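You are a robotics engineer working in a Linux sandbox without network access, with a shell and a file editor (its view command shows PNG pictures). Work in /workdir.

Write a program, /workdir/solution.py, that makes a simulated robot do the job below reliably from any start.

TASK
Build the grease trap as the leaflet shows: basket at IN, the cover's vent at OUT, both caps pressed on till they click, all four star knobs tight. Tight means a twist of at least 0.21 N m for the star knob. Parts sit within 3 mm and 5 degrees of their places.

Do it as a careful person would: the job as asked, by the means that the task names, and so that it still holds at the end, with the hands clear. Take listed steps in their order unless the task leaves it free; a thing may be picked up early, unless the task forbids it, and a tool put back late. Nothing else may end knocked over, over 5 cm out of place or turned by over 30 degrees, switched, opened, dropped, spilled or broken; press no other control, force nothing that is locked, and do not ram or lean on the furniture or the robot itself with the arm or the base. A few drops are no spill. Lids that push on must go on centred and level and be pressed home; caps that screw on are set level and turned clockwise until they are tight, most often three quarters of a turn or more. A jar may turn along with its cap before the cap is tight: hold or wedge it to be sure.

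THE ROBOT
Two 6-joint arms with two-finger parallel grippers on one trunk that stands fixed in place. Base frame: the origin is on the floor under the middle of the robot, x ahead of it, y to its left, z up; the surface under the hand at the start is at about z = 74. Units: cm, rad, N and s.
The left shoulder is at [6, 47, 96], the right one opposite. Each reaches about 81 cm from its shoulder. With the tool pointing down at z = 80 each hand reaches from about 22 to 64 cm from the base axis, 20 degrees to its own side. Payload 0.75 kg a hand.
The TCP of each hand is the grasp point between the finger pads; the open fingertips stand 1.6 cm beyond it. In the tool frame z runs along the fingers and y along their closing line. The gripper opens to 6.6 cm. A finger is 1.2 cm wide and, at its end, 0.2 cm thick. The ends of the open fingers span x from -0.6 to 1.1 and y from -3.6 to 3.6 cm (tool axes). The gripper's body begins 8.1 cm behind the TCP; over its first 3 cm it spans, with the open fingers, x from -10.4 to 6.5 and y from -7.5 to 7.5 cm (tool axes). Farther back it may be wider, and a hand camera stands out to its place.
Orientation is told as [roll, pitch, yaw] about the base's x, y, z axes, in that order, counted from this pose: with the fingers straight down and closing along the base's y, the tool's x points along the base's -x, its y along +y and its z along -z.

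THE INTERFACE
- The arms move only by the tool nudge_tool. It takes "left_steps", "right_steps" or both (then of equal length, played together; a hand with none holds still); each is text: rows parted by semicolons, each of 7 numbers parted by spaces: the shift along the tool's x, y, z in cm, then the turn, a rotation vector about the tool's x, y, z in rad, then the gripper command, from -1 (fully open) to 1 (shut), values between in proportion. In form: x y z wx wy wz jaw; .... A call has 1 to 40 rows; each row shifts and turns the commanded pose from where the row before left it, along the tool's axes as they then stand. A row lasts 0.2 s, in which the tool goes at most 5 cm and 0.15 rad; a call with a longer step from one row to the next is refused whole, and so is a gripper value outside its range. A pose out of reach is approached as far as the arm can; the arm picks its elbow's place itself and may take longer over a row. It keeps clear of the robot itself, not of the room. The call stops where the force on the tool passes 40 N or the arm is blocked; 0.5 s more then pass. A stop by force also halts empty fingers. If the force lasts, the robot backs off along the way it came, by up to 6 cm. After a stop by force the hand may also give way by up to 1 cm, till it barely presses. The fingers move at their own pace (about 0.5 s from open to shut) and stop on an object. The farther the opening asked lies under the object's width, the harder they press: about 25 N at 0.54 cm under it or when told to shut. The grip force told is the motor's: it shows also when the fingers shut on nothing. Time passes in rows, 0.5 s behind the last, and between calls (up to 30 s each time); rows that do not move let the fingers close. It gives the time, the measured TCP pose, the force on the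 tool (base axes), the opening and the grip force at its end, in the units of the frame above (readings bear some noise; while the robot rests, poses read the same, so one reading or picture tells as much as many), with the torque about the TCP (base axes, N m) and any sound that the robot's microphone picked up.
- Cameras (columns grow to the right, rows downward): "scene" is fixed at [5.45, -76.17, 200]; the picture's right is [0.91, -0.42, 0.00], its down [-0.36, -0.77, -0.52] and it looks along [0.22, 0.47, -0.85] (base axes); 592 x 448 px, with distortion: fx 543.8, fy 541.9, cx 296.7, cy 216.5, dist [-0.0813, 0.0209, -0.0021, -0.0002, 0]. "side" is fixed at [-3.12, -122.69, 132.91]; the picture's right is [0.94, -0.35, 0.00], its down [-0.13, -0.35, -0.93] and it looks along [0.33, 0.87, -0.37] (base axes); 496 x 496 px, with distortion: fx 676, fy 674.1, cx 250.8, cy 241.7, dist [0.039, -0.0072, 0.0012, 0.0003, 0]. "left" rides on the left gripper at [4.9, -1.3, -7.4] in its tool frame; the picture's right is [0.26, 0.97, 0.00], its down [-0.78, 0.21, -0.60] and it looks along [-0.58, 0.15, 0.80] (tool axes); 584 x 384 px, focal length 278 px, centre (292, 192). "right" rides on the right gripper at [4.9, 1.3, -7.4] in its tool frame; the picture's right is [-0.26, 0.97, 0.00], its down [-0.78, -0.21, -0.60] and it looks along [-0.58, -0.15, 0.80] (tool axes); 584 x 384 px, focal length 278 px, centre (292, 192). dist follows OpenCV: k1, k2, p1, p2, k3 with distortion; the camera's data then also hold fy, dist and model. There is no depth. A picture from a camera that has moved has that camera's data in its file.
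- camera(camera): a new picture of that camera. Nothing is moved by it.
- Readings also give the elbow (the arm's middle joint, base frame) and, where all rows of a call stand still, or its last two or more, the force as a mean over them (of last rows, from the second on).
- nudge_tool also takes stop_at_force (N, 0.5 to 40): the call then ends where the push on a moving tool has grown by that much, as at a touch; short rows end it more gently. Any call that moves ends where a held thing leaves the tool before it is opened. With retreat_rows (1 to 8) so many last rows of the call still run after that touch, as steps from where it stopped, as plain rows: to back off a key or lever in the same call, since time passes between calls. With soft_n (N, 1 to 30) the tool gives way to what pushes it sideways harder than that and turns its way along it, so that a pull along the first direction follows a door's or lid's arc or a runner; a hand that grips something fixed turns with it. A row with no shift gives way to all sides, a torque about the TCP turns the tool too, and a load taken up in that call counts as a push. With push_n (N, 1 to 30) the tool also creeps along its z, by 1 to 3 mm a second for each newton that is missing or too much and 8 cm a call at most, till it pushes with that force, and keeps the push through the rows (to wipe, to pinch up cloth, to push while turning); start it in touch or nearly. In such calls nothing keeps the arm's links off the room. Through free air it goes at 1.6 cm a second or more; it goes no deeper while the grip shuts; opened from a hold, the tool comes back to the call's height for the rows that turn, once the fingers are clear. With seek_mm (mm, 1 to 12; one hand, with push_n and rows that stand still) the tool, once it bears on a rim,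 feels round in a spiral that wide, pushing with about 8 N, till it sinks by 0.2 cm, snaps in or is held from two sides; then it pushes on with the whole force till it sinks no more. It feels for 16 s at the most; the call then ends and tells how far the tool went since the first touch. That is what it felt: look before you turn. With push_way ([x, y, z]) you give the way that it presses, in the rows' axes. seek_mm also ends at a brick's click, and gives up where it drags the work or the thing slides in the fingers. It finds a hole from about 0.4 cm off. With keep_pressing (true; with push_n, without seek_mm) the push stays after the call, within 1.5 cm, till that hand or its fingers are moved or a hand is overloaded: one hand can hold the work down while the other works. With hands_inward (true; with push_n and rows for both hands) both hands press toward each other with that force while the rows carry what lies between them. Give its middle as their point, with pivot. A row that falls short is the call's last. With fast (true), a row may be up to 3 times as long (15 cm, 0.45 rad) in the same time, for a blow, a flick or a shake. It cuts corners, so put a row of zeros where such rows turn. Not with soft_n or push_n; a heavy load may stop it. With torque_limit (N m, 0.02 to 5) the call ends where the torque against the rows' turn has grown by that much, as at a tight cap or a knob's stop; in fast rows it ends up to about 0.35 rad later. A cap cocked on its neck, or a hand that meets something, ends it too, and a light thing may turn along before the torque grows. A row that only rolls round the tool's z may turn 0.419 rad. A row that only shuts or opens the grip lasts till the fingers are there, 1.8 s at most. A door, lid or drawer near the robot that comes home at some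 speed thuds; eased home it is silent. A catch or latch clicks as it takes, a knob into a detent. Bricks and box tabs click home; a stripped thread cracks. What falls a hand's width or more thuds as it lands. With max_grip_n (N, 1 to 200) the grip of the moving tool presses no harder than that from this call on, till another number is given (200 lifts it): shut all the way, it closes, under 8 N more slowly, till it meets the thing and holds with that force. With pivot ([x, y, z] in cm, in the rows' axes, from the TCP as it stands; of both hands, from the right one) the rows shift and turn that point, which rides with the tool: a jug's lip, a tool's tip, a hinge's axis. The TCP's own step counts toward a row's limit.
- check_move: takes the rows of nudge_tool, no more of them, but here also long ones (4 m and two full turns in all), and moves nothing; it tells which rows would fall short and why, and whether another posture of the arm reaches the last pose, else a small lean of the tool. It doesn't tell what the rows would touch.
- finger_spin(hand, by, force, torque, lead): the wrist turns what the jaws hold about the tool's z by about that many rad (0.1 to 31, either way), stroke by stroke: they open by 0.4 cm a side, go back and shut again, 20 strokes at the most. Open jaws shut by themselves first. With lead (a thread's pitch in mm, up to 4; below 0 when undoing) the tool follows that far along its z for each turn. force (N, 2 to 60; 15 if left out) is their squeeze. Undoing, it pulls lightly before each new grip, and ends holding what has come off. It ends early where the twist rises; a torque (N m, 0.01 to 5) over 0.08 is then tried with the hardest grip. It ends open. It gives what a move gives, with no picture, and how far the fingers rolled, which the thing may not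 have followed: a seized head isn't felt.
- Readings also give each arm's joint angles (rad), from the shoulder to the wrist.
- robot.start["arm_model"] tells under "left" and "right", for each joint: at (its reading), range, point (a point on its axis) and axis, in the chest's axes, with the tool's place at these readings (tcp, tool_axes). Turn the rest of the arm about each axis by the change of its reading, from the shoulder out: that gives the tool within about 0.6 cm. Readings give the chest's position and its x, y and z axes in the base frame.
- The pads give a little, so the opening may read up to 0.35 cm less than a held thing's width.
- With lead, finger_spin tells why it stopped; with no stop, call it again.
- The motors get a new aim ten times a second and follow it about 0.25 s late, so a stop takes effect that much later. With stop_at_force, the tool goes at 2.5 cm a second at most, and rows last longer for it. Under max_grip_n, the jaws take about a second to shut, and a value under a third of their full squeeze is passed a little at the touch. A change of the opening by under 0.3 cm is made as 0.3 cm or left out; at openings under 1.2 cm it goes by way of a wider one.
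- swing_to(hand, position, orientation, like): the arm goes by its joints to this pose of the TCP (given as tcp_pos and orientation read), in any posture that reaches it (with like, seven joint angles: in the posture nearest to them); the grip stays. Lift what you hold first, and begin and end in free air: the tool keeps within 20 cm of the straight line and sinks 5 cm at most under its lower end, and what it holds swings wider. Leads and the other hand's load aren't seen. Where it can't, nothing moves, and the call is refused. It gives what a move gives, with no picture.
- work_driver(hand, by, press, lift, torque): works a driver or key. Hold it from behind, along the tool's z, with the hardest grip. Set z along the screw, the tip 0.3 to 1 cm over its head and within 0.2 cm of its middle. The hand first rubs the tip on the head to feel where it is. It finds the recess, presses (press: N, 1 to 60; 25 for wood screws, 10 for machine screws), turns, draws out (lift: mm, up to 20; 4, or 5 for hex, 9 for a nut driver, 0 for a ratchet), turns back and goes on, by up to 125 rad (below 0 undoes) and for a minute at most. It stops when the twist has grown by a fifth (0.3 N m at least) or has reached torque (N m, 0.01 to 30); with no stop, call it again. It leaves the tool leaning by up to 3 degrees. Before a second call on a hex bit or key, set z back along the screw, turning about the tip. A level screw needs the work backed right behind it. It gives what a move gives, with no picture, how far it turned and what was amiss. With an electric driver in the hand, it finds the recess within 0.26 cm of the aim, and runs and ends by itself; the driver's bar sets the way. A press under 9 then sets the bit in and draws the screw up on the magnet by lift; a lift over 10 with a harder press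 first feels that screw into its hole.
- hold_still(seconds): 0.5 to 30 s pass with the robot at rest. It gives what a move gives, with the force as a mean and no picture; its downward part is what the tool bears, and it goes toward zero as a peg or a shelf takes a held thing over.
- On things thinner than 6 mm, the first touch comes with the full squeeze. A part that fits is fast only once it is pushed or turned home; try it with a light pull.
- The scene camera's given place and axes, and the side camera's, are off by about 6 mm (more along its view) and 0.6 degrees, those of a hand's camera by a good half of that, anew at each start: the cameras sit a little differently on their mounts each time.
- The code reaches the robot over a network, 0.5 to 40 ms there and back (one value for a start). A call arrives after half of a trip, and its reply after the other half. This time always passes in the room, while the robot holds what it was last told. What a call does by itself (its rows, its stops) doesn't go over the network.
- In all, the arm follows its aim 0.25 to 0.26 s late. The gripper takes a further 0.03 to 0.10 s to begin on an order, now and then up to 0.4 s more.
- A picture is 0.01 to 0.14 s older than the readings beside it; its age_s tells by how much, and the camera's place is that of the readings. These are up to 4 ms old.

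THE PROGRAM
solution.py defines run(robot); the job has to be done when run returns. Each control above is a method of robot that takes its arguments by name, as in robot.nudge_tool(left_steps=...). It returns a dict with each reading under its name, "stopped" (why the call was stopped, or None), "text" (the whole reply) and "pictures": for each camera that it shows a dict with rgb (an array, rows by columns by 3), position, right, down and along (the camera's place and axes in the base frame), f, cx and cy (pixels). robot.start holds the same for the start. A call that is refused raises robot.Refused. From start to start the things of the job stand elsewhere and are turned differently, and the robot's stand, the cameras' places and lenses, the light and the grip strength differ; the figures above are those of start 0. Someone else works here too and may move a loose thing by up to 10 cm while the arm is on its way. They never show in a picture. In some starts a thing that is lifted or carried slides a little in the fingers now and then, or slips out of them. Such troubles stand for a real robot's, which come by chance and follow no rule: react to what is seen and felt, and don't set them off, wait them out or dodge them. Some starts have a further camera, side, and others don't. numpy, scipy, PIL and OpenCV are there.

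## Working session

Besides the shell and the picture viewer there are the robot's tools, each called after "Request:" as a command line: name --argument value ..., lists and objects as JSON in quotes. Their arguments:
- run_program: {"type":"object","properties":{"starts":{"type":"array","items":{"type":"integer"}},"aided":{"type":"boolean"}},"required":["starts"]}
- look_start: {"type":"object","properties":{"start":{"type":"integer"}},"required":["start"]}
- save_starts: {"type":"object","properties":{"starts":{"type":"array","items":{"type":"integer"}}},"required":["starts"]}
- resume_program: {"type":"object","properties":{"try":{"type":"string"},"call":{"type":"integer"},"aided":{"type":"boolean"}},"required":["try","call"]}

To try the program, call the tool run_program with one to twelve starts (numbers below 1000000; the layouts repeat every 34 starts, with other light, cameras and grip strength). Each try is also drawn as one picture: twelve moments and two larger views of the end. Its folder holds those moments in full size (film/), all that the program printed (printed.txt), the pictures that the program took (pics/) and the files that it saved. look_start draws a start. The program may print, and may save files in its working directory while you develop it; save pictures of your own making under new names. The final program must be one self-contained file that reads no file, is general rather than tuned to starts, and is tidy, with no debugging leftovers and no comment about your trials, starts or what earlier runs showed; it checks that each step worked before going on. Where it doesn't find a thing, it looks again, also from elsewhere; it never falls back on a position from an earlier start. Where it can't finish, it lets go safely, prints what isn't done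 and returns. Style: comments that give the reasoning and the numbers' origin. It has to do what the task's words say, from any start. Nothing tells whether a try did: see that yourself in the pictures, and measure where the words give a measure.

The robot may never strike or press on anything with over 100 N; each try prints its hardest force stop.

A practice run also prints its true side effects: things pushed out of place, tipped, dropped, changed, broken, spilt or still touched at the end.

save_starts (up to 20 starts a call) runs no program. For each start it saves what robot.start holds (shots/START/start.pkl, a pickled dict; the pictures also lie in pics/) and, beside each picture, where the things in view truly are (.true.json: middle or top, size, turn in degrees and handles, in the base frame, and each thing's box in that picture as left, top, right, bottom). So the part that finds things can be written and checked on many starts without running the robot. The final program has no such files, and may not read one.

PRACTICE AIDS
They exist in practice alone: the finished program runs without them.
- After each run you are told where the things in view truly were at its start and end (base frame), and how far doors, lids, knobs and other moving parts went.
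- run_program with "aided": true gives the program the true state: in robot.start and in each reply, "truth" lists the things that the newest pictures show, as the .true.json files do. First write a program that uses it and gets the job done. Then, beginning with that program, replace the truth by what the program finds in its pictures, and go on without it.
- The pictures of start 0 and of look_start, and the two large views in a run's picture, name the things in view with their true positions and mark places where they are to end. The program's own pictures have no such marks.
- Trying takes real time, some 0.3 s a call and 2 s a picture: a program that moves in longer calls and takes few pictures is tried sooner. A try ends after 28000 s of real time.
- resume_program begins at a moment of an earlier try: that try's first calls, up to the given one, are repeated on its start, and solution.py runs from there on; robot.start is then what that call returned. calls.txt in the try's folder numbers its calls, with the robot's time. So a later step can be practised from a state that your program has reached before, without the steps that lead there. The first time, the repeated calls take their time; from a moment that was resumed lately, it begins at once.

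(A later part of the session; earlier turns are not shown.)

View /workdir/runs/050_start235/film.png

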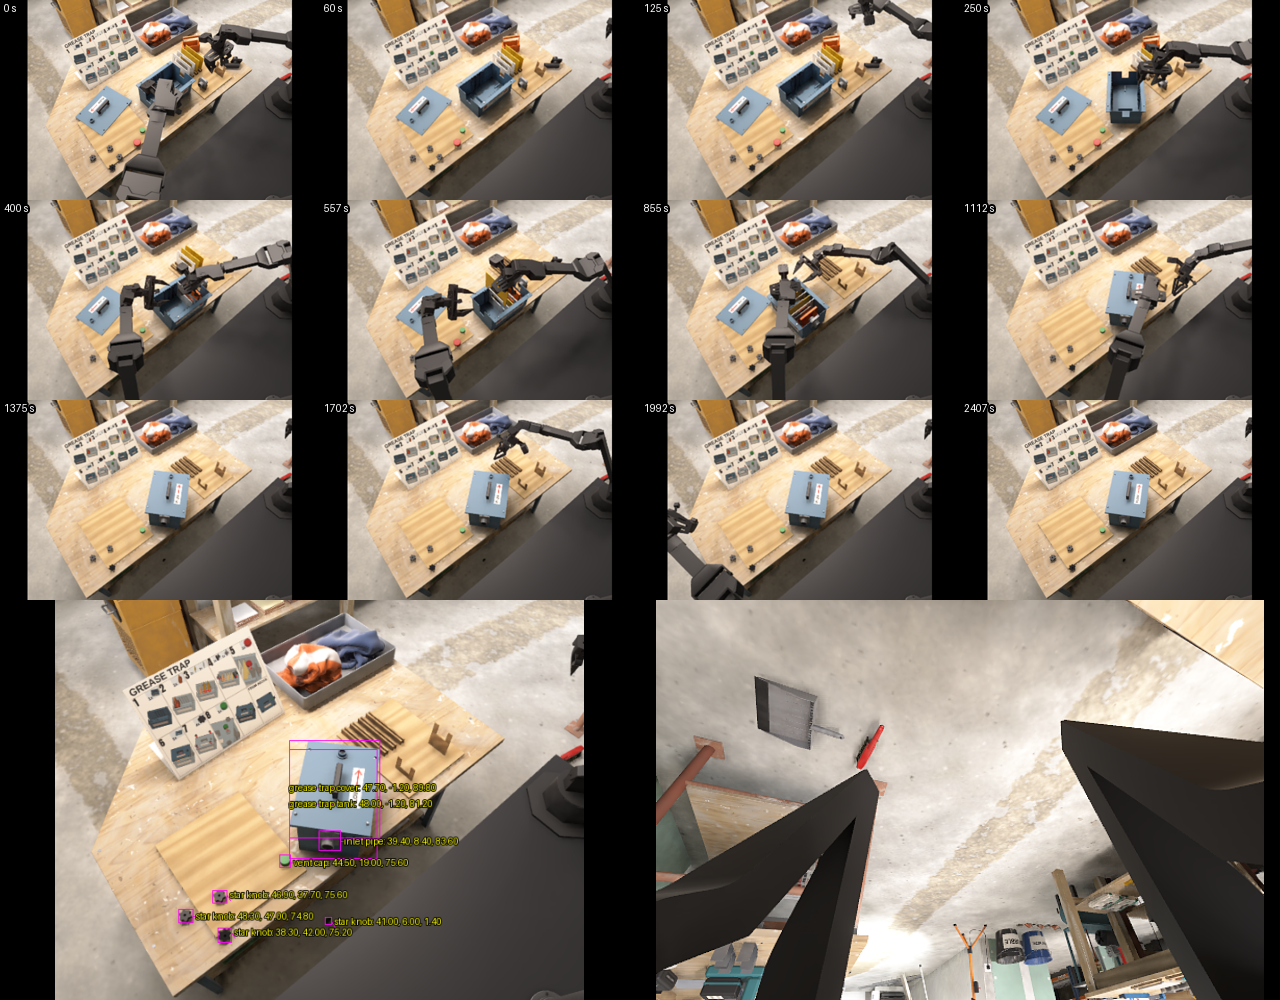

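```bash
cd /workdir; cat dev/me_main.py; cat dev/mc_insert.py
```

```text
from md_knob import *
# ======================================================================================
# The job.
# ======================================================================================
TRIES = 9


class Builder(Inserter):
    def __init__(self, robot):
        super().__init__(robot)
        self.done = 0                           # how many of the steps are done
        self.part = self.source = None          # the part of the step in hand, and where it was taken from

    def check(self, thing, step):
        """See how a part stands; one that is about its seat is measured against the tank."""
        def is_built_in():
            if thing.seat is not None and self.nearest_seat(thing, step)[1] < 1.5:
                self.confirm(thing, step, self.close_views(thing))
            return thing.built_in

        if not is_built_in():
            self.locate(thing)
            is_built_in()

    def work(self, step):
        """Go on with a step from wherever it stands."""
        self.part = thing = self.part or self.choose(step)
        for lap in range(6):
            arm = next((arm for arm in self.arms if arm.held), None)
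            if not arm and not thing.built_in:
                self.check(thing, step)
            if thing.built_in:
                if step.name == "star knob":
                    self.drag(self.station_for(thing, step, lambda: stroke_range(self, thing)))
                    Screwing(self, thing).finish()
                elif step.name.endswith("cap") and not thing.clicked:
                    self.press(thing)
                return self.absorb(thing)
            if arm:
                margins = [arm.margin(np.array([T, shift(step.clear * Z) @ T]) @ way @ inv(arm.hold)).min()
                           for T in self.tank.pose @ step.seats for way in step.turns]
                self.insert(arm, step, step.seats[np.argmax(np.reshape(margins, (len(step.seats), -1)).min(1))])
                continue
            if lap == 0:                        # else the part has been set down to suit the tank as it stands
                self.drag(self.station_for(thing, step, lambda: self.plan(thing, step)))
            arm, grasp, pose, final = self.plan(thing, step)
            self.take(arm, thing, grasp)
            self.source = thing.pose
            self.lift(arm)
            if final:
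                self.insert(arm, step, min(step.seats, key=lambda seat: norm(self.tank.pose @ seat - pose)))
            else:
                self.set_down(arm, pose)
        raise Setback(f"the {thing.name} keeps being set down")

    def recover(self, put_back):
        """After a setback: get the hands free of the things, and see where the tank now is."""
        for arm in self.arms:
            thing = arm.held
            if thing is self.tank or thing and not arm.still_holds():
                self.release(arm)
                if thing is not self.tank:
                    self.set_pose(thing, self.fallen(thing))
            elif thing:
                self.fit_held(arm, self.picture(arm))
                if self.nearest_seat(thing, STEPS[self.done])[1] < 0:
                    self.release(arm)
                    thing.clicked = arm.clicked
                    continue
                if thing.name == "star knob":
                    self.turn_back(arm)
                self.lift(arm)
                place = self.place_near(arm, self.source)
                self.go(arm, shift(4 * Z) @ place @ inv(arm.hold))
                if put_back:
                    self.set_down(arm, place)
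            elif self.room(arm, [arm.q])[0] < 1.0:
                self.release(arm)
        self.locate(self.tank)

    def fallen(self, thing):
        """Where a thing comes to rest if it falls straight down."""
        poses = np.array([shift(-cm * Z) @ thing.pose for cm in np.arange(0, 50, 0.2)])
        gaps = self.gaps(placed(thing.kind.balls, poses), self.others(thing)).min(1)
        return poses[max(np.argmax(gaps < min(gaps[0], 0) - 0.25) - 2, 0)]

    def prepare(self):
        """Find the kit and rate the stations; if anything is amiss, begin anew."""
        for _ in range(3):
            try:
                self.look_round()
                return self.rate_stations()
            except MISHAPS as mishap:
                print(f"looking round: {mishap}")
                self.withdraw()
        raise Setback("the kit is not made out")

    def build(self):
        for step in STEPS[self.done:]:
            for attempt in range(TRIES):
                try:
                    if attempt:
                        self.recover(put_back=attempt % 2 == 0)
                    self.work(step)
                    break
                except MISHAPS as mishap:
                    print(f"{step.name}: {mishap}")
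            else:
                raise Setback(f"{TRIES} tries were in vain")
            self.done, self.part, self.source = self.done + 1, None, None

    def withdraw(self):
        """Put back what is still in a hand, and take both hands clear."""
        for arm in self.arms:
            for _ in range(3):
                try:
                    if arm.held:
                        self.recover(put_back=True)
                    self.go(arm, PARKED)
                    break
                except MISHAPS as mishap:
                    print(f"withdrawing the {arm.name} arm: {mishap}")


def run(robot):
    builder = Builder(robot)
    try:
        builder.prepare()
        builder.build()
        print("The grease trap is built.")
    except Setback as setback:
        print(f"Given up: {setback}. Not done: {', '.join(step.name for step in STEPS[builder.done:])}.")
    builder.withdraw()
from mb_handle import *
# ======================================================================================
# Building in. The free hand's camera watches the part and the tank together, so that what the arms' readings
# are still off by drops out.
# ======================================================================================
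# A pinched part can slide along the pads and swivel between them, but hardly move across them (tool axes).
SLIDE = np.diag(np.array([0.25, 0.12, 0.25, 0.8 * DEG, 3 * DEG, 0.8 * DEG]) ** 2)
# Larger slips are sought from these starting points, the smallest first.
SLIPS = [shift(0.6 * x, 0, 0.6 * z) @ turn(k * 8 * DEG * Y) for x, z, k in
         sorted(product(range(-4, 5), repeat=3), key=lambda slip: norm(np.multiply(slip, (1.4, 1, 1.2))))[:130]]
FIT_ERROR = spread(0.04, 0.04, 0.1, 0.1)        # no fit is better than the shapes are
SUNK = 0.78                                     # a knob stands 0.95 cm high on the stud's end, 0.6 on its thread


def carried(point, T):
    """How a small step about a point moves the pose T."""
    J = np.eye(6)
    J[:3, 3:] = np.cross(np.eye(3), T[:3, 3] - point).T
    return J


def way_in(step, side):
    """A part's poses, told from its seat, from just over the mouth to just inside it.

    Sideways a plate has 1.5 mm of play, and a fitting's web in its notch 0.5 mm. So one corner goes in first, well
    off its side of the mouth, and is then pressed against that side while the other corner comes down."""
    if "plate" in step.name:
        tilted = turn(-side * 5 * DEG * X, about=(0, side * 7.55, 0))
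        aside, depths = (-0.2, -0.2, 0.25, 0.25, 0.1), (-0.5, 0.65, 0.75, 0.9, 1.8)
    elif step.name in FITTINGS:                 # the groove meets the wall 0.6 cm before the web meets the notch
        tilted = turn(-side * 10 * DEG * X, about=(0, side * 1.8, 0.6))
        aside, depths = (-0.25, -0.25, 0.45, 0.35, 0.1), (-0.6, 1.0, 1.1, 1.4, 1.9)
    else:
        return [shift((step.mouth + 0.5) * Z), shift(max(step.mouth - 1.3, -0.3) * Z)]
    return [shift(0, side * y, step.mouth - depth) @ (tilted if k < 3 else np.eye(4))
            for k, (y, depth) in enumerate(zip(aside, depths))]


class Placing:
    """The last few cm of a held part's way to its seat. `watched` tells whether the other hand looks on."""

    def __init__(self, world, arm, step, seat):
        self.world, self.arm, self.step, self.seat, self.watched = world, arm, step, seat, False

    def tool(self, offset):
        """The tool's pose that holds the part so far off its seat."""
        return self.world.tank.pose @ self.seat @ offset @ inv(self.arm.hold)

    @property
    def offset(self):
        return inv(self.world.tank.pose @ self.seat) @ self.arm.tool @ self.arm.hold

    @property
    def height(self):
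        middle = self.arm.held.shape.middle
        return apply(self.offset, middle)[2] - middle[2]

    def views(self):
        return [self.world.picture(arm) for arm in (self.world.arms if self.watched else [self.arm])]

    def sight(self):
        self.world.sight(self.arm, self.watched)

    def slide_in(self):
        arm, step, tool = self.arm, self.step, self.tool
        self.sight()
        over, *way = max((way_in(step, side) for side in BOTH), key=lambda way: arm.margin(tool(way[0])))
        for _ in range(4):
            above = max(min(step.clear, self.height) - step.mouth - 0.5, 0)
            arm.move(tool(shift(above * Z) @ over), tool(over), pace=1.2)
            self.sight()
            arm.settle(tool(over), point=arm.hold[:3, 3])
            arm.clicked = False
            if self.enter(way) and self.is_inside():
                break
            arm.move_toward(shift((step.mouth + 0.8 - self.height) * Z) @ arm.tool, pace=1.0, bound=True)
        else:
            raise Setback(f"the {step.name} does not go in")
        if step.mouth > 1.2:                    # a cap is as far down as it goes
            if self.height > 1.0:
                arm.move(tool(shift(0.6 * Z)), pace=1.2, stop_at_force=25)
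            if self.height < 1.5:
                arm.move(tool(shift(-0.4 * Z)), pace=0.6, bound=True)
            if self.height > 0.3:
                arm.push(10)
            if self.height > 0.5:
                raise Setback(f"the {step.name} sticks {self.height:.1f} cm over its seat")

    def enter(self, way):
        """Go on into the mouth. True if the hand has got as low as it then should."""
        arm, step = self.arm, self.step
        arm.move(*(self.tool(offset) for offset in way), pace=0.6, bound=True)
        if step.name == "cover":
            if self.height > way[-1][2, 3] + 0.5:
                arm.push(6, seek_mm=6)
            return self.height < way[-1][2, 3] + 0.6
        if step.name.endswith("cap"):
            if not arm.clicked and self.height > step.mouth - 0.2:
                arm.push(8, seek_mm=4)
            if self.height < step.mouth:
                arm.press_till_click()
            return arm.clicked or self.height < step.mouth - 0.35
        return self.height < step.mouth - 0.7

    def is_inside(self):
        """A part that has caught on the rim slides or swivels in the fingers, and the hand does not feel that."""
        step = self.step
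        if step.mouth < 5:
            return True
        self.sight()
        corners = self.arm.held.shape.corners
        feet = corners[np.abs(corners[:, 2]) < 0.01]
        moves = apply(self.offset, feet) - feet
        return (np.abs(moves[:, :2]).max() < (0.7 if step.name == "basket" else 0.4)
                and moves[:, 2].max() < step.mouth - (1.1 if step.name in FITTINGS else 0.6))

    def find_stud(self):
        """The cover, by which the tank is now seen, has 1 mm of play on the studs."""
        world, views = self.world, self.views()
        world.register(views)
        found = fit(SHAPES["stud"], world.tank.pose @ self.seat, spread(0.08, 0.03, 0.2, 0.2), views, world.others())
        if found and found.share > SEEN:
            self.seat = flat(*(inv(world.tank.pose) @ found.pose)[:2, 3], self.seat[2, 3], yaw_of(self.seat))

    def start_thread(self):
        """Get a knob onto its stud and start the thread.

        Within 1.2 mm of the stud's middle the knob sinks by 3.5 mm. The arm is not that exact, and the robot's
        own search drags the tank along. So the knob is dabbed on, each time where the bore is most likely to be
        by now, and the cameras tell where it has landed."""
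        arm, mouth = self.arm, self.step.mouth
        self.find_stud()
        self.sight()
        arm.move(self.tool(shift((mouth + 1.2) * Z)), pace=1.2)
        self.sight()
        spots = np.mgrid[-0.4:0.41:0.04, -0.4:0.41:0.04].reshape(2, -1).T
        chances = np.exp(-0.5 * (spots ** 2).sum(1) / 0.09 ** 2)
        drift = np.zeros(2)
        for k in range(20):
            aim = spots[np.argmax(chances)]
            up, over, down = (arm.joints(self.tool(shift(*(aim - drift), mouth + z))) for z in (1.2, 0.4, -0.45))
            # Every joint comes from the same side each time, so that its friction errs alike and can be allowed for.
            way = np.where(down > over, 1, -1)
            arm.follow([over - way * np.maximum(np.abs(over - up), 0.007)], pace=0.9, bound=k > 0)
            arm.follow([over, down], pace=0.5)
            self.sight()
            *landed, height = self.offset[:3, 3]
            if height > mouth + 0.5:
                raise Setback("something lies on the stud")
            if (height < SUNK or norm(landed) < 0.1) and self.catches(drift):
                return
            drift += (0.6 if k else 0.9) * np.clip(landed - aim, -0.3, 0.3)
            chances *= 1 - 0.8 * np.exp(-0.5 * ((spots - landed) ** 2).sum(1) / 0.09 ** 2)
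        raise Setback("the knob does not go on its stud")

    def catches(self, drift):
        """Turn the knob back and forth under a light push. If it only sinks during that, do it once more."""
        arm, turned = self.arm, self.step.turns[-1]
        for _ in range(2):
            *landed, height = self.offset[:3, 3]
            pressed = shift(*(landed - drift), height - 0.4)
            arm.move(self.tool(pressed @ turn(0.15 * Z)), self.tool(pressed @ turned), pace=0.7, bound=True)
            self.sight()
            if self.offset[2, 3] > SUNK or norm(self.offset[:2, 3]) > 0.3 or tilt_of(self.offset) > 6 * DEG:
                break
            if height < SUNK:
                return True
        self.world.turn_back(arm)
        arm.move(shift((self.step.mouth + 1.0 - self.height) * Z) @ arm.tool, pace=0.9, bound=True)
        self.sight()
        return False


class Inserter(Handler):
    def fit_held(self, arm, view):
        """Measure how the part sits in the fingers. None if the picture does not show that."""
        thing, tool, others, best = arm.held, arm.tool, self.others(arm.held), None
        slide = in_axes(SLIDE + np.diag([0, 0, 0, (0.4 * arm.hold[1, 2]) ** 2, 0, 0]), tool)
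        holds, up = [arm.hold], arm.hold[:3, 2]
        if thing.shape.radius < 3:              # a small part may settle any way round, and a knob may spin
            slide += in_axes(spread(0, 0, 4, 8), tool @ arm.hold)
            holds += [arm.hold @ turn(s * 20 * DEG * Z) for s in BOTH if thing.name == "star knob"]
        elif arm.width > 2.5:                   # a pipe may spin about its axis
            axis, point = (Z, RISER * X) if thing.name == "outlet tee" else (X, 2.6 * Z)
            slide += in_axes(np.diag(np.r_[0, 0, 0, 1.5 * DEG * axis] ** 2), tool @ arm.hold)
            holds += [arm.hold @ turn(k * 7 * DEG * axis, about=point) for k in (-1, 1, -2, 2)]
        elif abs(up[1]) > 0.15:                 # a bar that is pinched corner to corner may roll till it lies flat
            holds += [turn(share * np.arcsin(up[1]) * unit(np.cross(Y, up))) @ arm.hold for share in (1, 0.5)]
        for k, (slip, hold) in enumerate(product(SLIPS[:len(SLIPS) // len(holds)], holds)):
            T = tool @ slip @ hold
            J = carried(tool[:3, 3], T)
            found = fit(thing.shape, T, J @ slide @ J.T, [view], others, starts=24 if k else 48, keep=1 if k else 3)
            if found and (best is None or found.score > best.score + (0.1 * abs(best.score) if k else 0)):
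                best = found
            if best and best.share > 0.6:
                break
        if best and best.share > SEEN:
            thing.pose, arm.hold = best.pose, inv(tool) @ best.pose
            return best

    def register(self, views):
        """Find the tank in these pictures, then correct each camera's pose by how it shows the tank."""
        shape, others, last = self.tank.shape, self.others(self.tank), level(self.tank.pose, STAND)
        found = fit(shape, last, spread(0.4, 0.1, 0.3, 1.2), views, others)
        if found and found.share < 0.45:        # it may have been nudged
            wider = fit(shape, last, spread(1.0, 0.1, 0.3, 3), views, others)
            found = wider if wider and wider.share > found.share + 0.08 else found
        shares = [found.share if found else 0]
        for view in views if found and len(views) > 1 else ():
            own = fit(shape, found.pose, spread(0.15, 0.15, 0.2, 0.2), [view], others, starts=16)
            if own and own.share > SEEN:
                view.pose = found.pose @ inv(own.pose) @ view.pose
                shares.append(own.share)
        if max(shares) < TANK_SEEN:
            raise Setback("the tank is no longer where it was")
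        self.set_tank(found.pose)

    def sight(self, arm, watched):
        """Measure the held part against the tank."""
        thing, tank, partner = arm.held, self.tank, self.other(arm)
        # The cover hides the tank, which the watching hand has seen before.
        own = self.picture(partner if watched and thing.name == "cover" else arm)
        held = self.fit_held(arm, own)
        if not held:
            raise Setback(f"the {thing.name} is not seen in the fingers")
        if thing.name == "cover":
            return
        # Unknown are steps of the part, of the tank, and of all that the other camera sees. Each fit narrows
        # them down, and so keeps the next one from settling on the wrong edges.
        poses = {thing: held.pose, tank: level(tank.pose, STAND)}
        steps = np.zeros(18)
        cov = block_diag(held.cov + FIT_ERROR, spread(0.4, 0.1, 0.3, 1.2), spread(0.2, 0.2, 0.3, 0.3))
        one, none = np.eye(6), np.zeros((6, 6))
        sightings, seen = [(own, tank, np.c_[none, one, none])], []
        if watched:
            aside = self.picture(partner)
            sightings = [(aside, tank, np.c_[none, one, carried(held.pose[:3, 3], poses[tank])]), *sightings,
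                         (aside, thing, np.c_[one, none, one])]
        for view, target, J in sightings:
            expected = moved(poses[target], J @ steps)
            found = fit(target.shape, expected, J @ cov @ J.T + FIT_ERROR, [view], self.others(target))
            if found and found.share > (TANK_SEEN if target is tank else SEEN):
                sure = loosened(found.info, FIT_ERROR)
                cov = np.linalg.inv(np.linalg.inv(cov) + J.T @ sure @ J)
                steps = steps + cov @ J.T @ sure @ step_to(expected, found.pose)
                seen.append(target)
        if tank not in seen:
            raise Setback("the tank is no longer where it was")
        arm.hold = inv(arm.tool) @ moved(held.pose, steps[:6])
        self.set_tank(moved(poses[tank], steps[6:12]))

    def watch(self, arm, step, seat, tools):
        """Bring the other hand's camera to where it sees the mouth from aside, clear of these poses of the arm."""
        spot = apply(self.tank.pose @ seat, (step.mouth + 0.4) * Z)
        own = unit((spot - (tools[0] @ arm.mount)[:3, 3]) * [1, 1, 0])
        balls = arm.balls(arm.joints(tools)).reshape(-1, 4)

        def cost(ways, _):
            lean = np.arccos(-ways[:, 2])
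            return 1.5 * np.abs(lean - 0.85) + 0.5 * np.abs(unit(ways * [1, 1, 0]) @ own)

        try:
            return self.look(self.other(arm), spot, min(18 + SHAPES[step.name].radius, 30), cost, keep_off=balls)
        except Setback:
            return None

    def turn_back(self, arm):
        """Undo the held knob by more than it has been turned: had its thread caught, it would lift the tank."""
        arm.move_toward(turn(1.0 * Z, about=(arm.tool @ arm.hold)[:3, 3]) @ arm.tool, pace=0.7, bound=True)

    def set_down(self, arm, pose):
        """Put the held thing down at a pose in which it rests."""
        thing = arm.held
        self.go(arm, shift(3 * Z) @ pose @ inv(arm.hold))
        self.fit_held(arm, self.picture(arm))
        tool = pose @ inv(arm.hold)
        arm.move(shift(2.6 * Z) @ tool, shift(1.2 * Z) @ tool, pace=0.9)
        if arm.tool[2, 3] > tool[2, 3] + 1.75:  # it has missed its slot in the rack
            arm.push(6, seek_mm=6)
        arm.move(shift(-0.3 * Z) @ tool, pace=0.9, bound=True)
        self.release(arm)
        self.set_pose(thing, pose)

    def insert(self, arm, step, seat):
        """Build the held part in and let go of it."""
        thing, partner = arm.held, self.other(arm)
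        job = Placing(self, arm, step, seat)
        if not self.fit_held(arm, self.picture(arm)):
            raise Setback(f"the {thing.name} is not seen in the fingers")
        tools = np.array([job.tool(shift(step.clear * Z)), job.tool(np.eye(4))])
        if arm.margin(tools).min() < -0.08:
            raise Setback(f"as it is held, the {thing.name} does not reach its place")
        view = self.watch(arm, step, seat, tools)
        if view:
            self.register([view])
        posture = partner.q
        self.go(arm, job.tool(shift((step.clear + 0.8) * Z)))       # it may have slipped lower on the way
        job.watched = view and (np.abs(partner.q - posture).max() < 0.05 or self.watch(arm, step, seat, tools))
        job.start_thread() if step.name == "star knob" else job.slide_in()
        self.release(arm)
        thing.clicked = arm.clicked
        self.confirm(thing, step, job.views())

    def nearest_seat(self, thing, step):
        """The seat nearest to a part as it was last seen, and by how many cm it misses being in it."""
        seen, middle = inv(self.tank.pose) @ thing.pose, thing.shape.middle
        seat = min(step.seats, key=lambda seat: norm(seat - seen))
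        off = apply(seen, middle) - apply(seat, middle)
        # A cap has yet to be pressed and a knob to be turned down. Nothing can stand lower than its seat.
        high = SUNK if step.name == "star knob" else step.mouth + 0.1 if step.name.endswith("cap") else 0.4
        miss = max(norm(off[:2]) - (0.7 if step.name == "cover" else 0.4), off[2] - high, 5 * (tilt_of(seen) - 8 * DEG))
        return flat(*seat[:2, 3], seen[2, 3], yaw_of(seen)) if step.name == "star knob" else seat, miss

    def confirm(self, thing, step, views):
        """Note whether these pictures show a part in its place, now that it has been let go."""
        if step.name != "cover":
            self.register(views)
        # The guides leave a part next to no play, but for a knob's turn; the cover has hidden the tank for a while.
        cov = spread(*{"star knob": (0.12, 0.3, 2, 8), "cover": (0.3, 0.3, 1, 1)}.get(step.name, (0.12, 0.3, 0.5, 1)))
        found = fit(thing.shape, self.tank.pose @ self.nearest_seat(thing, step)[0], cov, views, self.others(thing))
        if found and found.share > SEEN:
            self.set_pose(thing, found.pose)
            seat, miss = self.nearest_seat(thing, step)
            if miss < 0:
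                thing.seat, thing.built_in = seat, True
                self.set_tank(found.pose @ inv(seat) if step.name == "cover" else self.tank.pose)

    def press(self, cap):
        """Press a cap home with the shut fingertips."""
        spot = apply(cap.pose, cap.shape.corners[:, 2].max() * Z)
        tools = shift(spot) @ GAZES @ shift(-0.5, 0, -1.6)         # the middle of the fingers' ends
        free = self.gaps(placed(hand_balls(0.0), shift(0.3 * Z) @ tools), self.others(cap)).min(1) > 0.2
        costs = [np.where(free & (arm.margin(shift(3 * Z) @ tools) > 0.05) & (arm.margin(tools) > 0.05),
                          tools[:, 2, 2] + 0.01 * np.abs(arm.joints(tools)[:, 5]), np.inf) for arm in self.arms]
        k, best = np.unravel_index(np.argmin(costs), np.shape(costs))
        if costs[k][best] == np.inf:
            raise Setback(f"neither hand reaches the {cap.name}")
        arm, tool = self.arms[k], tools[best]
        self.make_way(arm, spot)
        arm.grip(0.0)
        self.go(arm, shift(3 * Z) @ tool)
        arm.clicked = False
        arm.move(shift(1.0 * Z) @ tool, tool, pace=0.8)
        arm.press_till_click()
        cap.clicked = arm.clicked
        arm.move(shift(3 * Z) @ tool, pace=1.2)
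        if not cap.clicked:
            raise Setback(f"the {cap.name} does not click")
```

```bash
cd /workdir; wc -l runs/050_start235/calls.txt; cut -c1-170 runs/050_start235/calls.txt | tail -150; ls runs/050_start235/pics | tail -80 | tr '\n' ' '
```

```text
1073 runs/050_start235/calls.txt
924 2030.2 s nudge_tool
925 2030.2 s camera
926 2036.3 s nudge_tool
927 2041.7 s nudge_tool
928 2041.7 s camera
929 2044.0 s nudge_tool
930 2044.1 s camera
931 2047.5 s nudge_tool
932 2047.6 s camera
933 2051.4 s nudge_tool
934 2051.4 s camera
935 2054.2 s nudge_tool
936 2054.2 s camera
937 2056.8 s nudge_tool
938 2056.8 s camera
939 2061.9 s nudge_tool
940 2067.4 s nudge_tool
941 2067.4 s camera
942 2071.2 s nudge_tool
943 2071.2 s camera
944 2074.4 s nudge_tool
945 2074.4 s camera
946 2079.2 s nudge_tool
947 2079.2 s camera
948 2084.3 s nudge_tool
949 2084.3 s camera
950 2087.5 s nudge_tool
951 2087.5 s camera
952 2090.9 s nudge_tool
953 2090.9 s camera
954 2094.4 s nudge_tool
955 2094.4 s camera
956 2098.2 s nudge_tool
957 2098.3 s camera
958 2102.1 s nudge_tool
959 2102.1 s camera
960 2106.1 s nudge_tool
961 2106.1 s camera
962 2111.7 s nudge_tool
963 2111.7 s camera
964 2119.8 s nudge_tool
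965 2123.3 s nudge_tool
966 2123.4 s camera
967 2126.8 s nudge_tool
968 2126.8 s camera
969 2132.7 s nudge_tool
970 2138.3 s nudge_tool
971 2138.3 s camera
972 2141.7 s nudge_tool
973 2141.7 s camera
974 2147.5 s nudge_tool
975 2153.1 s nudge_tool
976 2153.1 s camera
977 2156.5 s nudge_tool
978 2156.6 s camera
979 2161.2 s nudge_tool
980 2161.2 s camera
981 2167.0 s nudge_tool
982 2172.3 s nudge_tool
983 2172.4 s camera
984 2178.5 s nudge_tool
985 2183.9 s nudge_tool
986 2183.9 s camera
987 2186.3 s nudge_tool
988 2186.4 s camera
989 2189.8 s nudge_tool
990 2189.8 s camera
991 2196.3 s nudge_tool
992 2201.7 s nudge_tool
993 2201.8 s camera
994 2206.1 s nudge_tool
995 2206.1 s camera
996 2209.3 s nudge_tool
997 2209.3 s camera
998 2215.1 s nudge_tool
999 2215.1 s camera
1000 2218.5 s nudge_tool
1001 2218.5 s camera
1002 2222.9 s nudge_tool
1003 2222.9 s camera
1004 2226.1 s nudge_tool
1005 2226.1 s camera
1006 2229.5 s nudge_tool
1007 2229.5 s camera
1008 2233.0 s nudge_tool
1009 2233.0 s camera
1010 2236.9 s nudge_tool
1011 2236.9 s camera
1012 2240.9 s nudge_tool
1013 2240.9 s camera
1014 2245.0 s nudge_tool
1015 2245.1 s camera
1016 2251.3 s nudge_tool
1017 2251.3 s camera
1018 2259.2 s nudge_tool
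1019 2262.8 s nudge_tool
1020 2262.8 s camera
1021 2266.2 s nudge_tool
1022 2266.2 s camera
1023 2272.3 s nudge_tool
1024 2277.9 s nudge_tool
1025 2277.9 s camera
1026 2281.3 s nudge_tool
1027 2281.4 s camera
1028 2287.1 s nudge_tool
1029 2292.7 s nudge_tool
1030 2292.7 s camera
1031 2296.1 s nudge_tool
1032 2296.1 s camera
1033 2300.8 s nudge_tool
1034 2300.8 s camera
1035 2306.4 s nudge_tool
1036 2311.8 s nudge_tool
1037 2311.8 s camera
1038 2317.5 s nudge_tool
1039 2322.9 s nudge_tool
1040 2322.9 s camera
1041 2325.5 s nudge_tool
1042 2325.6 s camera
1043 2328.9 s nudge_tool
1044 2329.0 s camera
1045 2333.0 s nudge_tool
1046 2333.0 s camera
1047 2337.5 s nudge_tool
1048 2342.9 s nudge_tool
1049 2342.9 s camera
1050 2347.4 s nudge_tool
1051 2347.4 s camera
1052 2353.3 s nudge_tool
1053 2353.3 s camera
1054 2360.9 s nudge_tool
1055 2361.0 s camera
1056 2366.3 s nudge_tool
1057 2366.3 s camera
1058 2370.9 s nudge_tool
1059 2370.9 s camera
1060 2374.3 s nudge_tool
1061 2374.4 s camera
1062 2378.0 s nudge_tool
1063 2378.1 s camera
1064 2381.9 s nudge_tool
1065 2381.9 s camera
1066 2385.8 s nudge_tool
1067 2385.8 s camera
1068 2389.8 s nudge_tool
1069 2389.8 s camera
1070 2395.4 s nudge_tool
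1071 2395.4 s camera
1072 2403.5 s nudge_tool
1073 2406.8 s nudge_tool
908_right.json 908_right.png 910_left.json 910_left.png 912_right.json 912_right.png 914_left.json 914_left.png 916_right.json 916_right.png 918_right.json 918_right.png 921_left.json 921_left.png 923_left.json 923_left.png 927_right.json 927_right.png 929_right.json 929_right.png 931_right.json 931_right.png 934_left.json 934_left.png 937_right.json 937_right.png 939_right.json 939_right.png 941_right.json 941_right.png 943_right.json 943_right.png 945_right.json 945_right.png 947_right.json 947_right.png 950_left.json 950_left.png 952_left.json 952_left.png 954_right.json 954_right.png 956_left.json 956_left.png 958_right.json 958_right.png 960_left.json 960_left.png 962_right.json 962_right.png 964_left.json 964_left.png 966_right.json 966_right.png 968_right.json 968_right.png 972_left.json 972_left.png 974_left.json 974_left.png 977_right.json 977_right.png 979_right.json 979_right.png 981_right.json 981_right.png 984_left.json 984_left.png 987_right.json 987_right.png 989_right.json 989_right.png 991_right.json 991_right.png 993_right.json 993_right.png 995_right.json 995_right.png 997_right.json 997_right.png 
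```

```bash
cd /workdir; awk '$2>1000 && $2<1260' runs/050_start235/calls.txt | awk '{printf "%s:%s:%s ", $1,$2,substr($4,1,3)}'; echo; cat tmp/pv.py; ls runs/050_start235/pics | grep png | sort -n | awk -F_ '$1>380 && $1<620' | tr '\n' ' '; cat runs/050_start235/pics/$(ls runs/050_start235/pics | grep json | sort -n | sed -n 200p)
```

```text
473:1000.2:cam 474:1000.3:cam 475:1002.2:nud 476:1002.2:cam 477:1002.3:cam 478:1004.5:nud 479:1007.2:nud 480:1007.2:cam 481:1007.3:cam 482:1009.3:nud 483:1011.6:nud 484:1011.6:cam 485:1011.7:cam 486:1019.1:nud 487:1019.1:cam 488:1019.2:cam 489:1027.1:nud 490:1028.7:nud 491:1028.7:cam 492:1028.8:cam 493:1032.2:nud 494:1034.7:nud 495:1034.7:cam 496:1034.8:cam 497:1037.1:nud 498:1039.9:nud 499:1039.9:cam 500:1040.0:cam 501:1047.2:nud 502:1047.2:cam 503:1047.3:cam 504:1055.2:nud 505:1057.0:nud 506:1057.0:cam 507:1057.1:cam 508:1060.4:nud 509:1063.0:nud 510:1063.0:cam 511:1063.1:cam 512:1070.7:nud 513:1070.7:cam 514:1070.8:cam 515:1078.7:nud 516:1079.6:nud 517:1079.7:cam 518:1079.7:cam 519:1083.1:nud 520:1085.6:nud 521:1085.7:cam 522:1085.8:cam 523:1088.1:nud 524:1091.0:nud 525:1091.1:cam 526:1091.2:cam 527:1098.3:nud 528:1098.4:cam 529:1098.5:cam 530:1106.4:nud 531:1108.1:nud 532:1108.1:cam 533:1108.2:cam 534:1111.5:nud 535:1113.7:nud 536:1113.7:cam 537:1113.8:cam 538:1116.1:nud 539:1118.9:nud 540:1118.9:cam 541:1119.0:cam 542:1126.1:nud 543:1126.2:cam 544:1126.2:cam 545:1133.9:nud 546:1135.5:nud 547:1135.5:cam 548:1135.6:cam 549:1139.0:nud 550:1141.3:nud 551:1141.3:cam 552:1141.4:cam 553:1148.8:nud 554:1148.8:cam 555:1148.9:cam 556:1157.6:nud 557:1160.3:nud 558:1160.4:cam 559:1160.5:cam 560:1168.2:nud 561:1169.7:nud 562:1169.8:cam 563:1169.8:cam 564:1173.0:nud 565:1175.9:nud 566:1176.0:cam 567:1176.0:cam 568:1178.4:nud 569:1180.9:nud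 570:1181.0:cam 571:1181.0:cam 572:1188.2:nud 573:1188.2:cam 574:1188.3:cam 575:1196.2:nud 576:1197.9:nud 577:1198.0:cam 578:1198.0:cam 579:1201.4:nud 580:1204.0:nud 581:1204.0:cam 582:1204.1:cam 583:1211.2:nud 584:1211.3:cam 585:1211.4:cam 586:1220.1:nud 587:1222.8:nud 588:1222.8:cam 589:1222.9:cam 590:1230.7:nud 591:1232.2:nud 592:1232.2:cam 593:1232.3:cam 594:1235.6:nud 595:1238.4:nud 596:1238.4:cam 597:1238.5:cam 598:1240.8:nud 599:1243.6:nud 600:1243.6:cam 601:1243.7:cam 602:1250.8:nud 603:1250.8:cam 604:1250.9:cam 605:1258.6:nud 
import sys,glob,cv2,os,numpy as np
# pv.py run scale cols n[:x0,y0,x1,y1] ...
d=sorted(glob.glob('/workdir/runs/'+sys.argv[1]+'*'))[0]; s=float(sys.argv[2]); c=int(sys.argv[3]); ims=[]
for a in sys.argv[4:]:
    n,*crop=a.split(':'); p=glob.glob(f'{d}/pics/{int(n):03d}_*.png')[0]; im=cv2.imread(p)
    if crop: x0,y0,x1,y1=map(int,crop[0].split(',')); im=im[y0:y1,x0:x1]
    im=cv2.resize(im,None,fx=s,fy=s,interpolation=cv2.INTER_CUBIC); cv2.putText(im,os.path.basename(p)[:-4],(3,14),0,0.5,(0,0,255),1); ims.append(im)
h=max(i.shape[0] for i in ims); w=max(i.shape[1] for i in ims); out=np.zeros((h*((len(ims)-1)//c+1),w*c,3),np.uint8)
for k,i in enumerate(ims): out[k//c*h:k//c*h+i.shape[0],k%c*w:k%c*w+i.shape[1]]=i
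cv2.imwrite('/workdir/tmp/a.png',out)
387_right.png 388_left.png 394_left.png 395_right.png 398_left.png 400_left.png 404_right.png 406_right.png 409_right.png 422_left.png 424_left.png 426_left.png 430_left.png 432_right.png 434_left.png 435_right.png 437_left.png 438_right.png 450_left.png 451_right.png 454_left.png 456_left.png 458_left.png 462_left.png 464_right.png 467_right.png 469_right.png 476_left.png 477_right.png 479_left.png 481_left.png 484_left.png 486_left.png 489_left.png 502_right.png 504_right.png 507_left.png 512_left.png 514_right.png 516_left.png 517_right.png 518_left.png 520_right.png 522_left.png 523_right.png 526_left.png 527_right.png 530_left.png 531_right.png 533_left.png 534_right.png 537_left.png 538_right.png 541_left.png 542_right.png 545_left.png 546_right.png 548_left.png 549_right.png 553_left.png 554_right.png 557_left.png 558_right.png 560_left.png 561_right.png 564_left.png 565_right.png 568_left.png 569_right.png 572_left.png 573_right.png 575_left.png 576_right.png 579_left.png 580_right.png 584_left.png 585_right.png 588_left.png 589_right.png 591_left.png 592_right.png 595_left.png 596_right.png 599_left.png 600_right.png 602_left.png 603_right.png 606_left.png 607_right.png 610_left.png 611_right.png 615_left.png 616_right.png 619_left.png {"position": [30.19, 1.61, 97.94], "right": [0.5559, 0.8305, 0.0347], "down": [0.6369, -0.4524, 0.6243], "along": [0.5341, -0.325, -0.7804], "f": 278.3, "cx": 292.0, "cy": 192.0, "age_s": 0.041}
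```

```bash
cd /workdir; cat dev/mb_handle.py dev/md_knob.py
```

```text
from ma_station import *
# ======================================================================================
# Handling: locating a thing closely, taking it, drawing it along and setting it down.
# ======================================================================================
SEEN = 0.36                                     # right fits find 0.42 to 0.8 of the edges, wrong ones under 0.3
TANK_SEEN = 0.31                                # many of the tank's edges lie in its shade


class Handler(Stations):
    def free_arms(self):
        return [arm for arm in self.arms if not arm.held]

    def close_views(self, thing):
        """Two pictures of where a thing should be, 30 degrees apart, from as near as shows all of it."""
        spot = thing.middle
        arm = min(self.free_arms(), key=lambda arm: norm(spot - arm.shoulder))
        distance = min(15 + 1.5 * thing.shape.radius, 35)
        self.make_way(arm, spot)
        first = self.look_down(arm, spot, distance, thing)
        return [first, self.look_down(arm, spot, distance, thing, first)]

    def floors(self, thing):
        """The heights at which a thing may lie."""
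        on_cover = self.tank.name == "closed tank" and thing is not self.tank
        return [LYING] + [self.tank.pose[2, 3] + RIM + LID] * on_cover

    def besides(self, thing):
        """The things that stay where they are if this one is moved."""
        return self.others(thing, *(other for other in self.things if thing is self.tank and other.seat is not None))

    def recognise(self, thing, views, hint):
        """Set a thing's pose from pictures that show it about where the hint says. False if they do not."""
        near, small = apply(hint, thing.shape.middle), thing.shape.radius < 3
        found = fit(thing.shape, hint, spread(0.5, 0.4, 2, 3), views, self.others(thing))
        others, floor = self.besides(thing), min(self.floors(thing), key=lambda floor: abs(floor - near[2]))
        if not found or found.share < 0.45 or small:        # small things fit almost anywhere, and either way up
            found = (find(thing.kind, views, others, near, hint, floor)
                     or find(thing.kind, views[::-1], others, near, None, floor) or found)
        if not found or found.share < (0.55 if small else TANK_SEEN if thing is self.tank else SEEN):
            return False
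        # What lies about level does so exactly, unless the pictures clearly say otherwise.
        if tilt_of(found.pose) < 12 * DEG:
            loose, upright = (fit(thing.shape, T, spread(0.3, 0.3, tilt, 5), views, others) for T, tilt in (
                (found.pose, 3), (flat(*found.pose[:3, 3], yaw_of(found.pose)), 0.2)))
            found = upright if upright and loose and upright.score > 0.85 * loose.score else found
        self.set_pose(thing, found.pose)
        return True

    def locate(self, thing):
        """Look at a thing where it should be; if it is not there, search the table from there outward."""
        if self.recognise(thing, self.close_views(thing), thing.pose):
            return
        last = thing.pose
        for view in self.sweep(self.free_arms(), thing.middle):
            for floor in self.floors(thing):
                found = find(thing.kind, [view], self.besides(thing), floor=floor)
                if found:
                    self.set_pose(thing, found.pose)
                    if self.recognise(thing, self.close_views(thing), thing.pose):
                        return
                    self.set_pose(thing, last)
        raise Setback(f"the {thing.name} is nowhere to be seen")

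    def take(self, arm, thing, grasp):
        """Close the fingers on a thing, after a last look from just behind the grasp."""
        grasps = GRASPS[thing.name]
        grip, width = grasps.poses[grasp], grasps.widths[grasp]
        thing.misses.append(grasp)              # till it has worked
        self.make_way(arm, thing.middle)
        arm.jaw = grasps.openings[grasp]
        self.go(arm, thing.pose @ grip @ shift(-BACK * Z))
        found = fit(thing.shape, thing.pose, spread(0.2, 0.06, 0.5, 1.5), [self.picture(arm)], self.others(thing))
        if not found or found.share < 0.3:      # from so near a dark part shows few of its edges
            raise Setback(f"the {thing.name} is no longer where it was")
        if thing is self.tank:
            self.set_tank(found.pose)
        else:
            thing.pose = found.pose
        tool = thing.pose @ grip
        arrived = arm.move(tool @ shift(-3.2 * Z), tool, pace=1.3)
        if arrived:
            arm.settle(tool, 0.12)
            arm.grip(0.0)
        if not arrived or not max(width - 0.45, 0.12) < arm.opening < width + 0.45:
            opening = arm.opening
            self.release(arm)
            raise Setback(f"the fingers missed the {thing.name}: they stand {opening:.1f} cm apart")
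        thing.misses.pop()
        arm.held, arm.hold, arm.width, thing.seat = thing, inv(arm.tool) @ thing.pose, arm.opening, None
        arm.hold[1, 3] -= apply(arm.hold, grip[:3, 3])[1]           # the fingers draw it to their middle

    def lift(self, arm):
        """Raise the held thing till it is free, as far as the arm reaches."""
        if not arm.move_toward(shift(self.rise_for(arm.held) * Z) @ arm.tool, pace=1.3) or not arm.still_holds():
            raise Setback(f"the {arm.held.name} did not come up")

    def release(self, arm):
        """Open the fingers by 0.7 cm a side, or by twice that if there is room, and draw them back."""
        arm.ease()
        thing, others, arm.held = arm.held, self.others(), None
        if thing:
            self.set_pose(thing, level(thing.pose, STAND) if thing is self.tank else thing.pose)
        narrow, wide = np.minimum(arm.opening + np.array([1.4, 2.8]), OPEN)
        arm.grip(wide if self.gaps(placed(hand_balls(wide), arm.tool), others).min() > 0.4 else narrow)
        arm.move_toward(arm.tool @ shift(-BACK * Z), pace=1.5)

    def drag(self, goal):
        """Draw the tank to a station by a wall or the cover's handle, with as many grasps as that needs."""
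        tank = self.tank
        for hauls in range(0 if goal is None else 9):
            self.locate(tank)
            if haul(place_of(tank.pose), goal) < max(1.5, hauls) or hauls == 8:
                return
            places = self.way_to(goal)
            arm, grasp, count = self.best_pinch(places)
            self.go(self.other(arm), PARKED)
            self.take(arm, tank, grasp)
            poses = shift((tank.pose[2, 3] - STAND) * Z) @ level_poses(places[1:count])
            tools = poses @ inv(level(tank.pose, tank.pose[2, 3])) @ arm.tool
            if arm.follow(arm.joints(tools), pace=1.5):
                arm.settle(tools[-1], 0.3)
            self.release(arm)
from mc_insert import *
# ======================================================================================
# Star knobs: about five turns of 1 mm each, in strokes as long as the arm's reach allows.
# ======================================================================================
LOBE = np.pi / 3
PITCH = 0.1
ACROSS = 2.74                                   # the knob's width over two flats
WIDE = 5.2                                      # opened so far, the fingers pass a cm outside the lobes
# Twists in N m, beyond the wrist's friction. 0.21 is asked; the mean of two readings is good to 0.02.
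TIGHT, ENOUGH = 0.31, 0.255
# Grips across two flats, in the frame of a knob that is home. The first turns about the hand's last joint alone.
# The second has the fingers' middle, which lies beside the TCP, on the flats, and so bears 0.1 N m more.
SPINNING = frame(DOWN, 2.35 * Z)
WRENCHING = frame(DOWN, 2.15 * Z) @ shift(-0.48 * X)


def stroke_range(world, knob):
    """The arm, and the turns of its hand (from, down to) through which it can go. The hand has to stand
    upright: then only its last joint moves, whereas the play of the large ones would drag the tank about."""
    angles, best = np.arange(0, 4 * np.pi, 5 * DEG), (-np.inf,)
    axis = world.tank.pose @ shift(*knob.seat[:2, 3], RIM + LID)
    tools = np.array([axis @ turn(angle * Z) @ SPINNING for angle in angles])
    for arm in world.arms:
        free = (arm.margin(tools) > 0.04) & (arm.margin(tools @ shift(-3 * Z)) > -0.1)
        free[free] = world.gaps(placed(hand_balls(WIDE), tools[free]), world.others(knob)).min(1, initial=3) > 0.1
        for first, last in np.flatnonzero(np.diff(np.r_[0, free, 0])).reshape(-1, 2):
            if (last - first) * 5 * DEG > 2 * LOBE:
                worth = min((last - first) * 5 * DEG, 5.5) + arm.margin(tools[(first + last) // 2])
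                best = max(best, (worth, arm, angles[last - 1], angles[first]), key=lambda way: way[0])
    if len(best) == 1:
        raise Setback("neither hand can turn the knob there")
    return best[1:]


class Screwing:
    """A started knob's way down its stud."""

    def __init__(self, world, knob):
        self.world, self.knob, self.stud = world, knob, knob.seat[:2, 3]
        self.arm, self.first, self.last = stroke_range(world, knob)
        self.bias, self.frictions = np.zeros(3), []

    def tool(self, angle, grip):
        return shift(self.bias) @ self.world.tank.pose @ shift(*self.stud, RIM + LID) @ turn(angle * Z) @ grip

    def arc(self, a, b, grip):
        """Going clockwise the hand presses with a few newtons, which keeps the thread engaged."""
        return self.arm.joints(np.array([shift(-0.3 * Z * (b < a)) @ self.tool(angle, grip)
                                         for angle in np.linspace(a, b, int(abs(b - a) / 0.1) + 2)[1:]]))

    def flats(self):
        """The hand's turn at which a stroke begins."""
        return self.first - (self.first - yaw_of(self.knob.seat)) % LOBE

    def twist(self):
        """The torque against a clockwise turn of the hand, with the friction of its last joint."""
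        return -self.arm.torque @ self.arm.read[:3, 2]

    def see(self):
        """Follow the tank, which wanders a little with each stroke, and see how the knob stands on its stud."""
        world, knob, views = self.world, self.knob, [self.world.picture(self.arm)]
        world.register(views)
        found = best_of(fit(knob.shape, knob.pose @ turn(k * LOBE / 3 * Z), spread(0.15, 0.2, 0.5, 7), views,
                            world.others(knob)) for k in range(3))
        seen = found and inv(world.tank.pose) @ found.pose
        if not found or found.share < 0.27 or norm(seen[:2, 3] - self.stud) > 0.5:
            knob.built_in = False
            raise Setback("the knob is not seen on its stud")
        knob.seat = flat(*self.stud, seen[2, 3], yaw_of(seen))
        world.set_tank(world.tank.pose @ shift(*(seen[:2, 3] - self.stud), 0))

    def close(self, grip):
        """Take hold of the knob; returns the hand's turn."""
        arm, angle = self.arm, self.flats()
        if arm.margin(self.tool((self.first + self.last) / 2, grip)) < -0.05:
            raise Setback("the tank has wandered out of reach")
        arm.settle(self.tool(angle, grip), 0.15)
        arm.grip(0.0)
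        if not 2.5 < arm.opening < 3.2:
            raise Setback("the fingers missed the knob")
        return angle

    def go_back(self, angle):
        """Let go after a stroke that began at this turn of the hand, and wind the hand back."""
        arm, knob, before = self.arm, self.knob, self.knob.middle
        now = angle + 0.3 - (0.3 + yaw_of(inv(self.tool(angle, SPINNING)) @ arm.tool)) % (2 * np.pi)
        knob.seat = flat(*self.stud, knob.seat[2, 3] - PITCH * (angle - now) / (2 * np.pi), now)
        arm.grip(WIDE)
        arm.follow(self.arc(now, max(self.flats(), now), SPINNING), pace=3.2)
        self.see()
        # Where the hand has drawn the knob, there its true middle is: aim the other way by as much.
        self.bias = np.clip(self.bias - 0.6 * (knob.middle - before) * [1, 1, 0], -0.35, 0.35)

    def spin(self):
        """One long stroke. False if the knob has begun to bear."""
        angle = self.close(SPINNING)
        free = self.arm.follow(self.arc(angle, self.last, SPINNING), pace=3.2, bound=True, torque_limit=0.15)
        if free:                                # the reading is all friction then
            self.frictions.append(self.twist())
        self.go_back(angle)
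        return free

    def wrench(self):
        """Turn on in small steps, each good for 0.035 N m, and return the highest twist reached. The fingers may
        first slide for up to 8 steps, till they lie flat on the knob. If the twist stops growing after that,
        the tank turns along or they slide off again, and more would only do harm."""
        arm, angle = self.arm, self.close(WRENCHING)
        friction = np.median(self.frictions) if len(self.frictions) > 2 else 0.13
        twists, means, bearing = [0.0], [], []
        for now in angle - 0.06 * np.arange(20):
            arm.follow(self.arc(now, now - 0.06, WRENCHING), pace=1.0, bound=True)
            twists.append(self.twist() - friction)
            means.append(np.mean(twists[-2:]))
            if bearing or arm.opening < ACROSS + 0.03 or len(means) > 8:
                bearing.append(means[-1])
            stalled = max(bearing, default=0) > 0.15 and np.argmax(bearing) < len(bearing) - 3
            if means[-1] > TIGHT or stalled or arm.opening < ACROSS - 0.12:
                break
        self.go_back(angle)
        return max(means)

    def finish(self):
        arm, twists = self.arm, []
        self.world.make_way(arm, self.knob.middle)
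        arm.jaw = WIDE
        self.world.go(arm, self.tool(self.flats(), SPINNING) @ shift(-3 * Z))
        self.see()
        tool = self.tool(self.flats(), SPINNING)
        arm.move(tool @ shift(-3 * Z), tool, pace=1.2)
        for _ in range(int(70 / (self.first - self.last - LOBE))):          # the thread is 40 rad long
            if twists and twists[-1] > 0.12 or not self.spin():
                twists.append(self.wrench())
                # Weak fingers may not get that far, but what several tries agree on needs less margin.
                if twists[-1] > ENOUGH or len(twists) > 2 and min(twists[-3:]) > 0.21:
                    return arm.move(arm.tool @ shift(-3 * Z), pace=1.5)
                if len(twists) > 5:
                    break
        raise Setback("the knob does not get tight")
```

```bash
cd /workdir; export OMP_NUM_THREADS=1; awk '$1>330 && $1<475' runs/050_start235/calls.txt | awk '{printf "%s:%d:%s ", $1,$2,substr($4,1,1)}'; python tmp/pv.py 050_start235 0.7 3 422 424 426 430 432 434 435 437 438 450 451 454; cp tmp/a.png tmp/a1.png;  python tmp/pv.py 050_start235 0.7 3 456 458 462 464 467 469 476 477 479 481 484 486
```

```text
331:709:n 332:711:n 333:711:c 334:716:n 335:716:c 336:723:n 337:723:c 338:723:c 339:726:n 340:726:c 341:726:c 342:728:n 343:728:n 344:729:n 345:730:n 346:735:n 347:735:c 348:735:c 349:738:n 350:739:n 351:740:n 352:741:n 353:743:n 354:743:c 355:743:c 356:750:n 357:754:n 358:754:c 359:757:n 360:757:c 361:765:n 362:770:n 363:770:c 364:774:n 365:774:c 366:778:n 367:780:n 368:780:c 369:783:n 370:783:n 371:785:n 372:793:n 373:794:n 374:795:n 375:796:n 376:798:n 377:799:n 378:806:n 379:811:n 380:811:c 381:815:n 382:815:c 383:825:n 384:825:c 385:827:n 386:828:n 387:829:n 388:829:c 389:835:n 390:835:c 391:840:n 392:840:c 393:840:c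 394:843:n 395:843:c 396:843:c 397:844:n 398:845:n 399:846:n 400:847:n 401:849:n 402:850:n 403:852:n 404:853:n 405:854:n 406:856:n 407:856:c 408:856:c 409:863:n 410:870:n 411:870:c 412:874:n 413:874:c 414:880:n 415:880:c 416:882:n 417:883:n 418:885:n 419:885:c 420:893:n 421:893:c 422:900:n 423:900:c 424:902:n 425:902:c 426:903:n 427:905:n 428:906:n 429:907:n 430:908:n 431:910:n 432:910:c 433:910:c 434:914:n 435:914:c 436:917:n 437:917:c 438:925:n 439:932:n 440:932:c 441:936:n 442:936:c 443:938:n 444:941:n 445:941:c 446:943:n 447:944:n 448:950:n 449:951:n 450:953:n 451:954:n 452:955:n 453:956:n 454:958:n 455:964:n 456:969:n 457:969:c 458:971:n 459:971:c 460:979:n 461:983:n 462:983:c 463:985:n 464:986:n 465:987:n 466:989:n 467:989:c 468:994:n 469:994:c 470:999:n 471:999:c 472:999:c 473:1000:c 474:1000:c 
```

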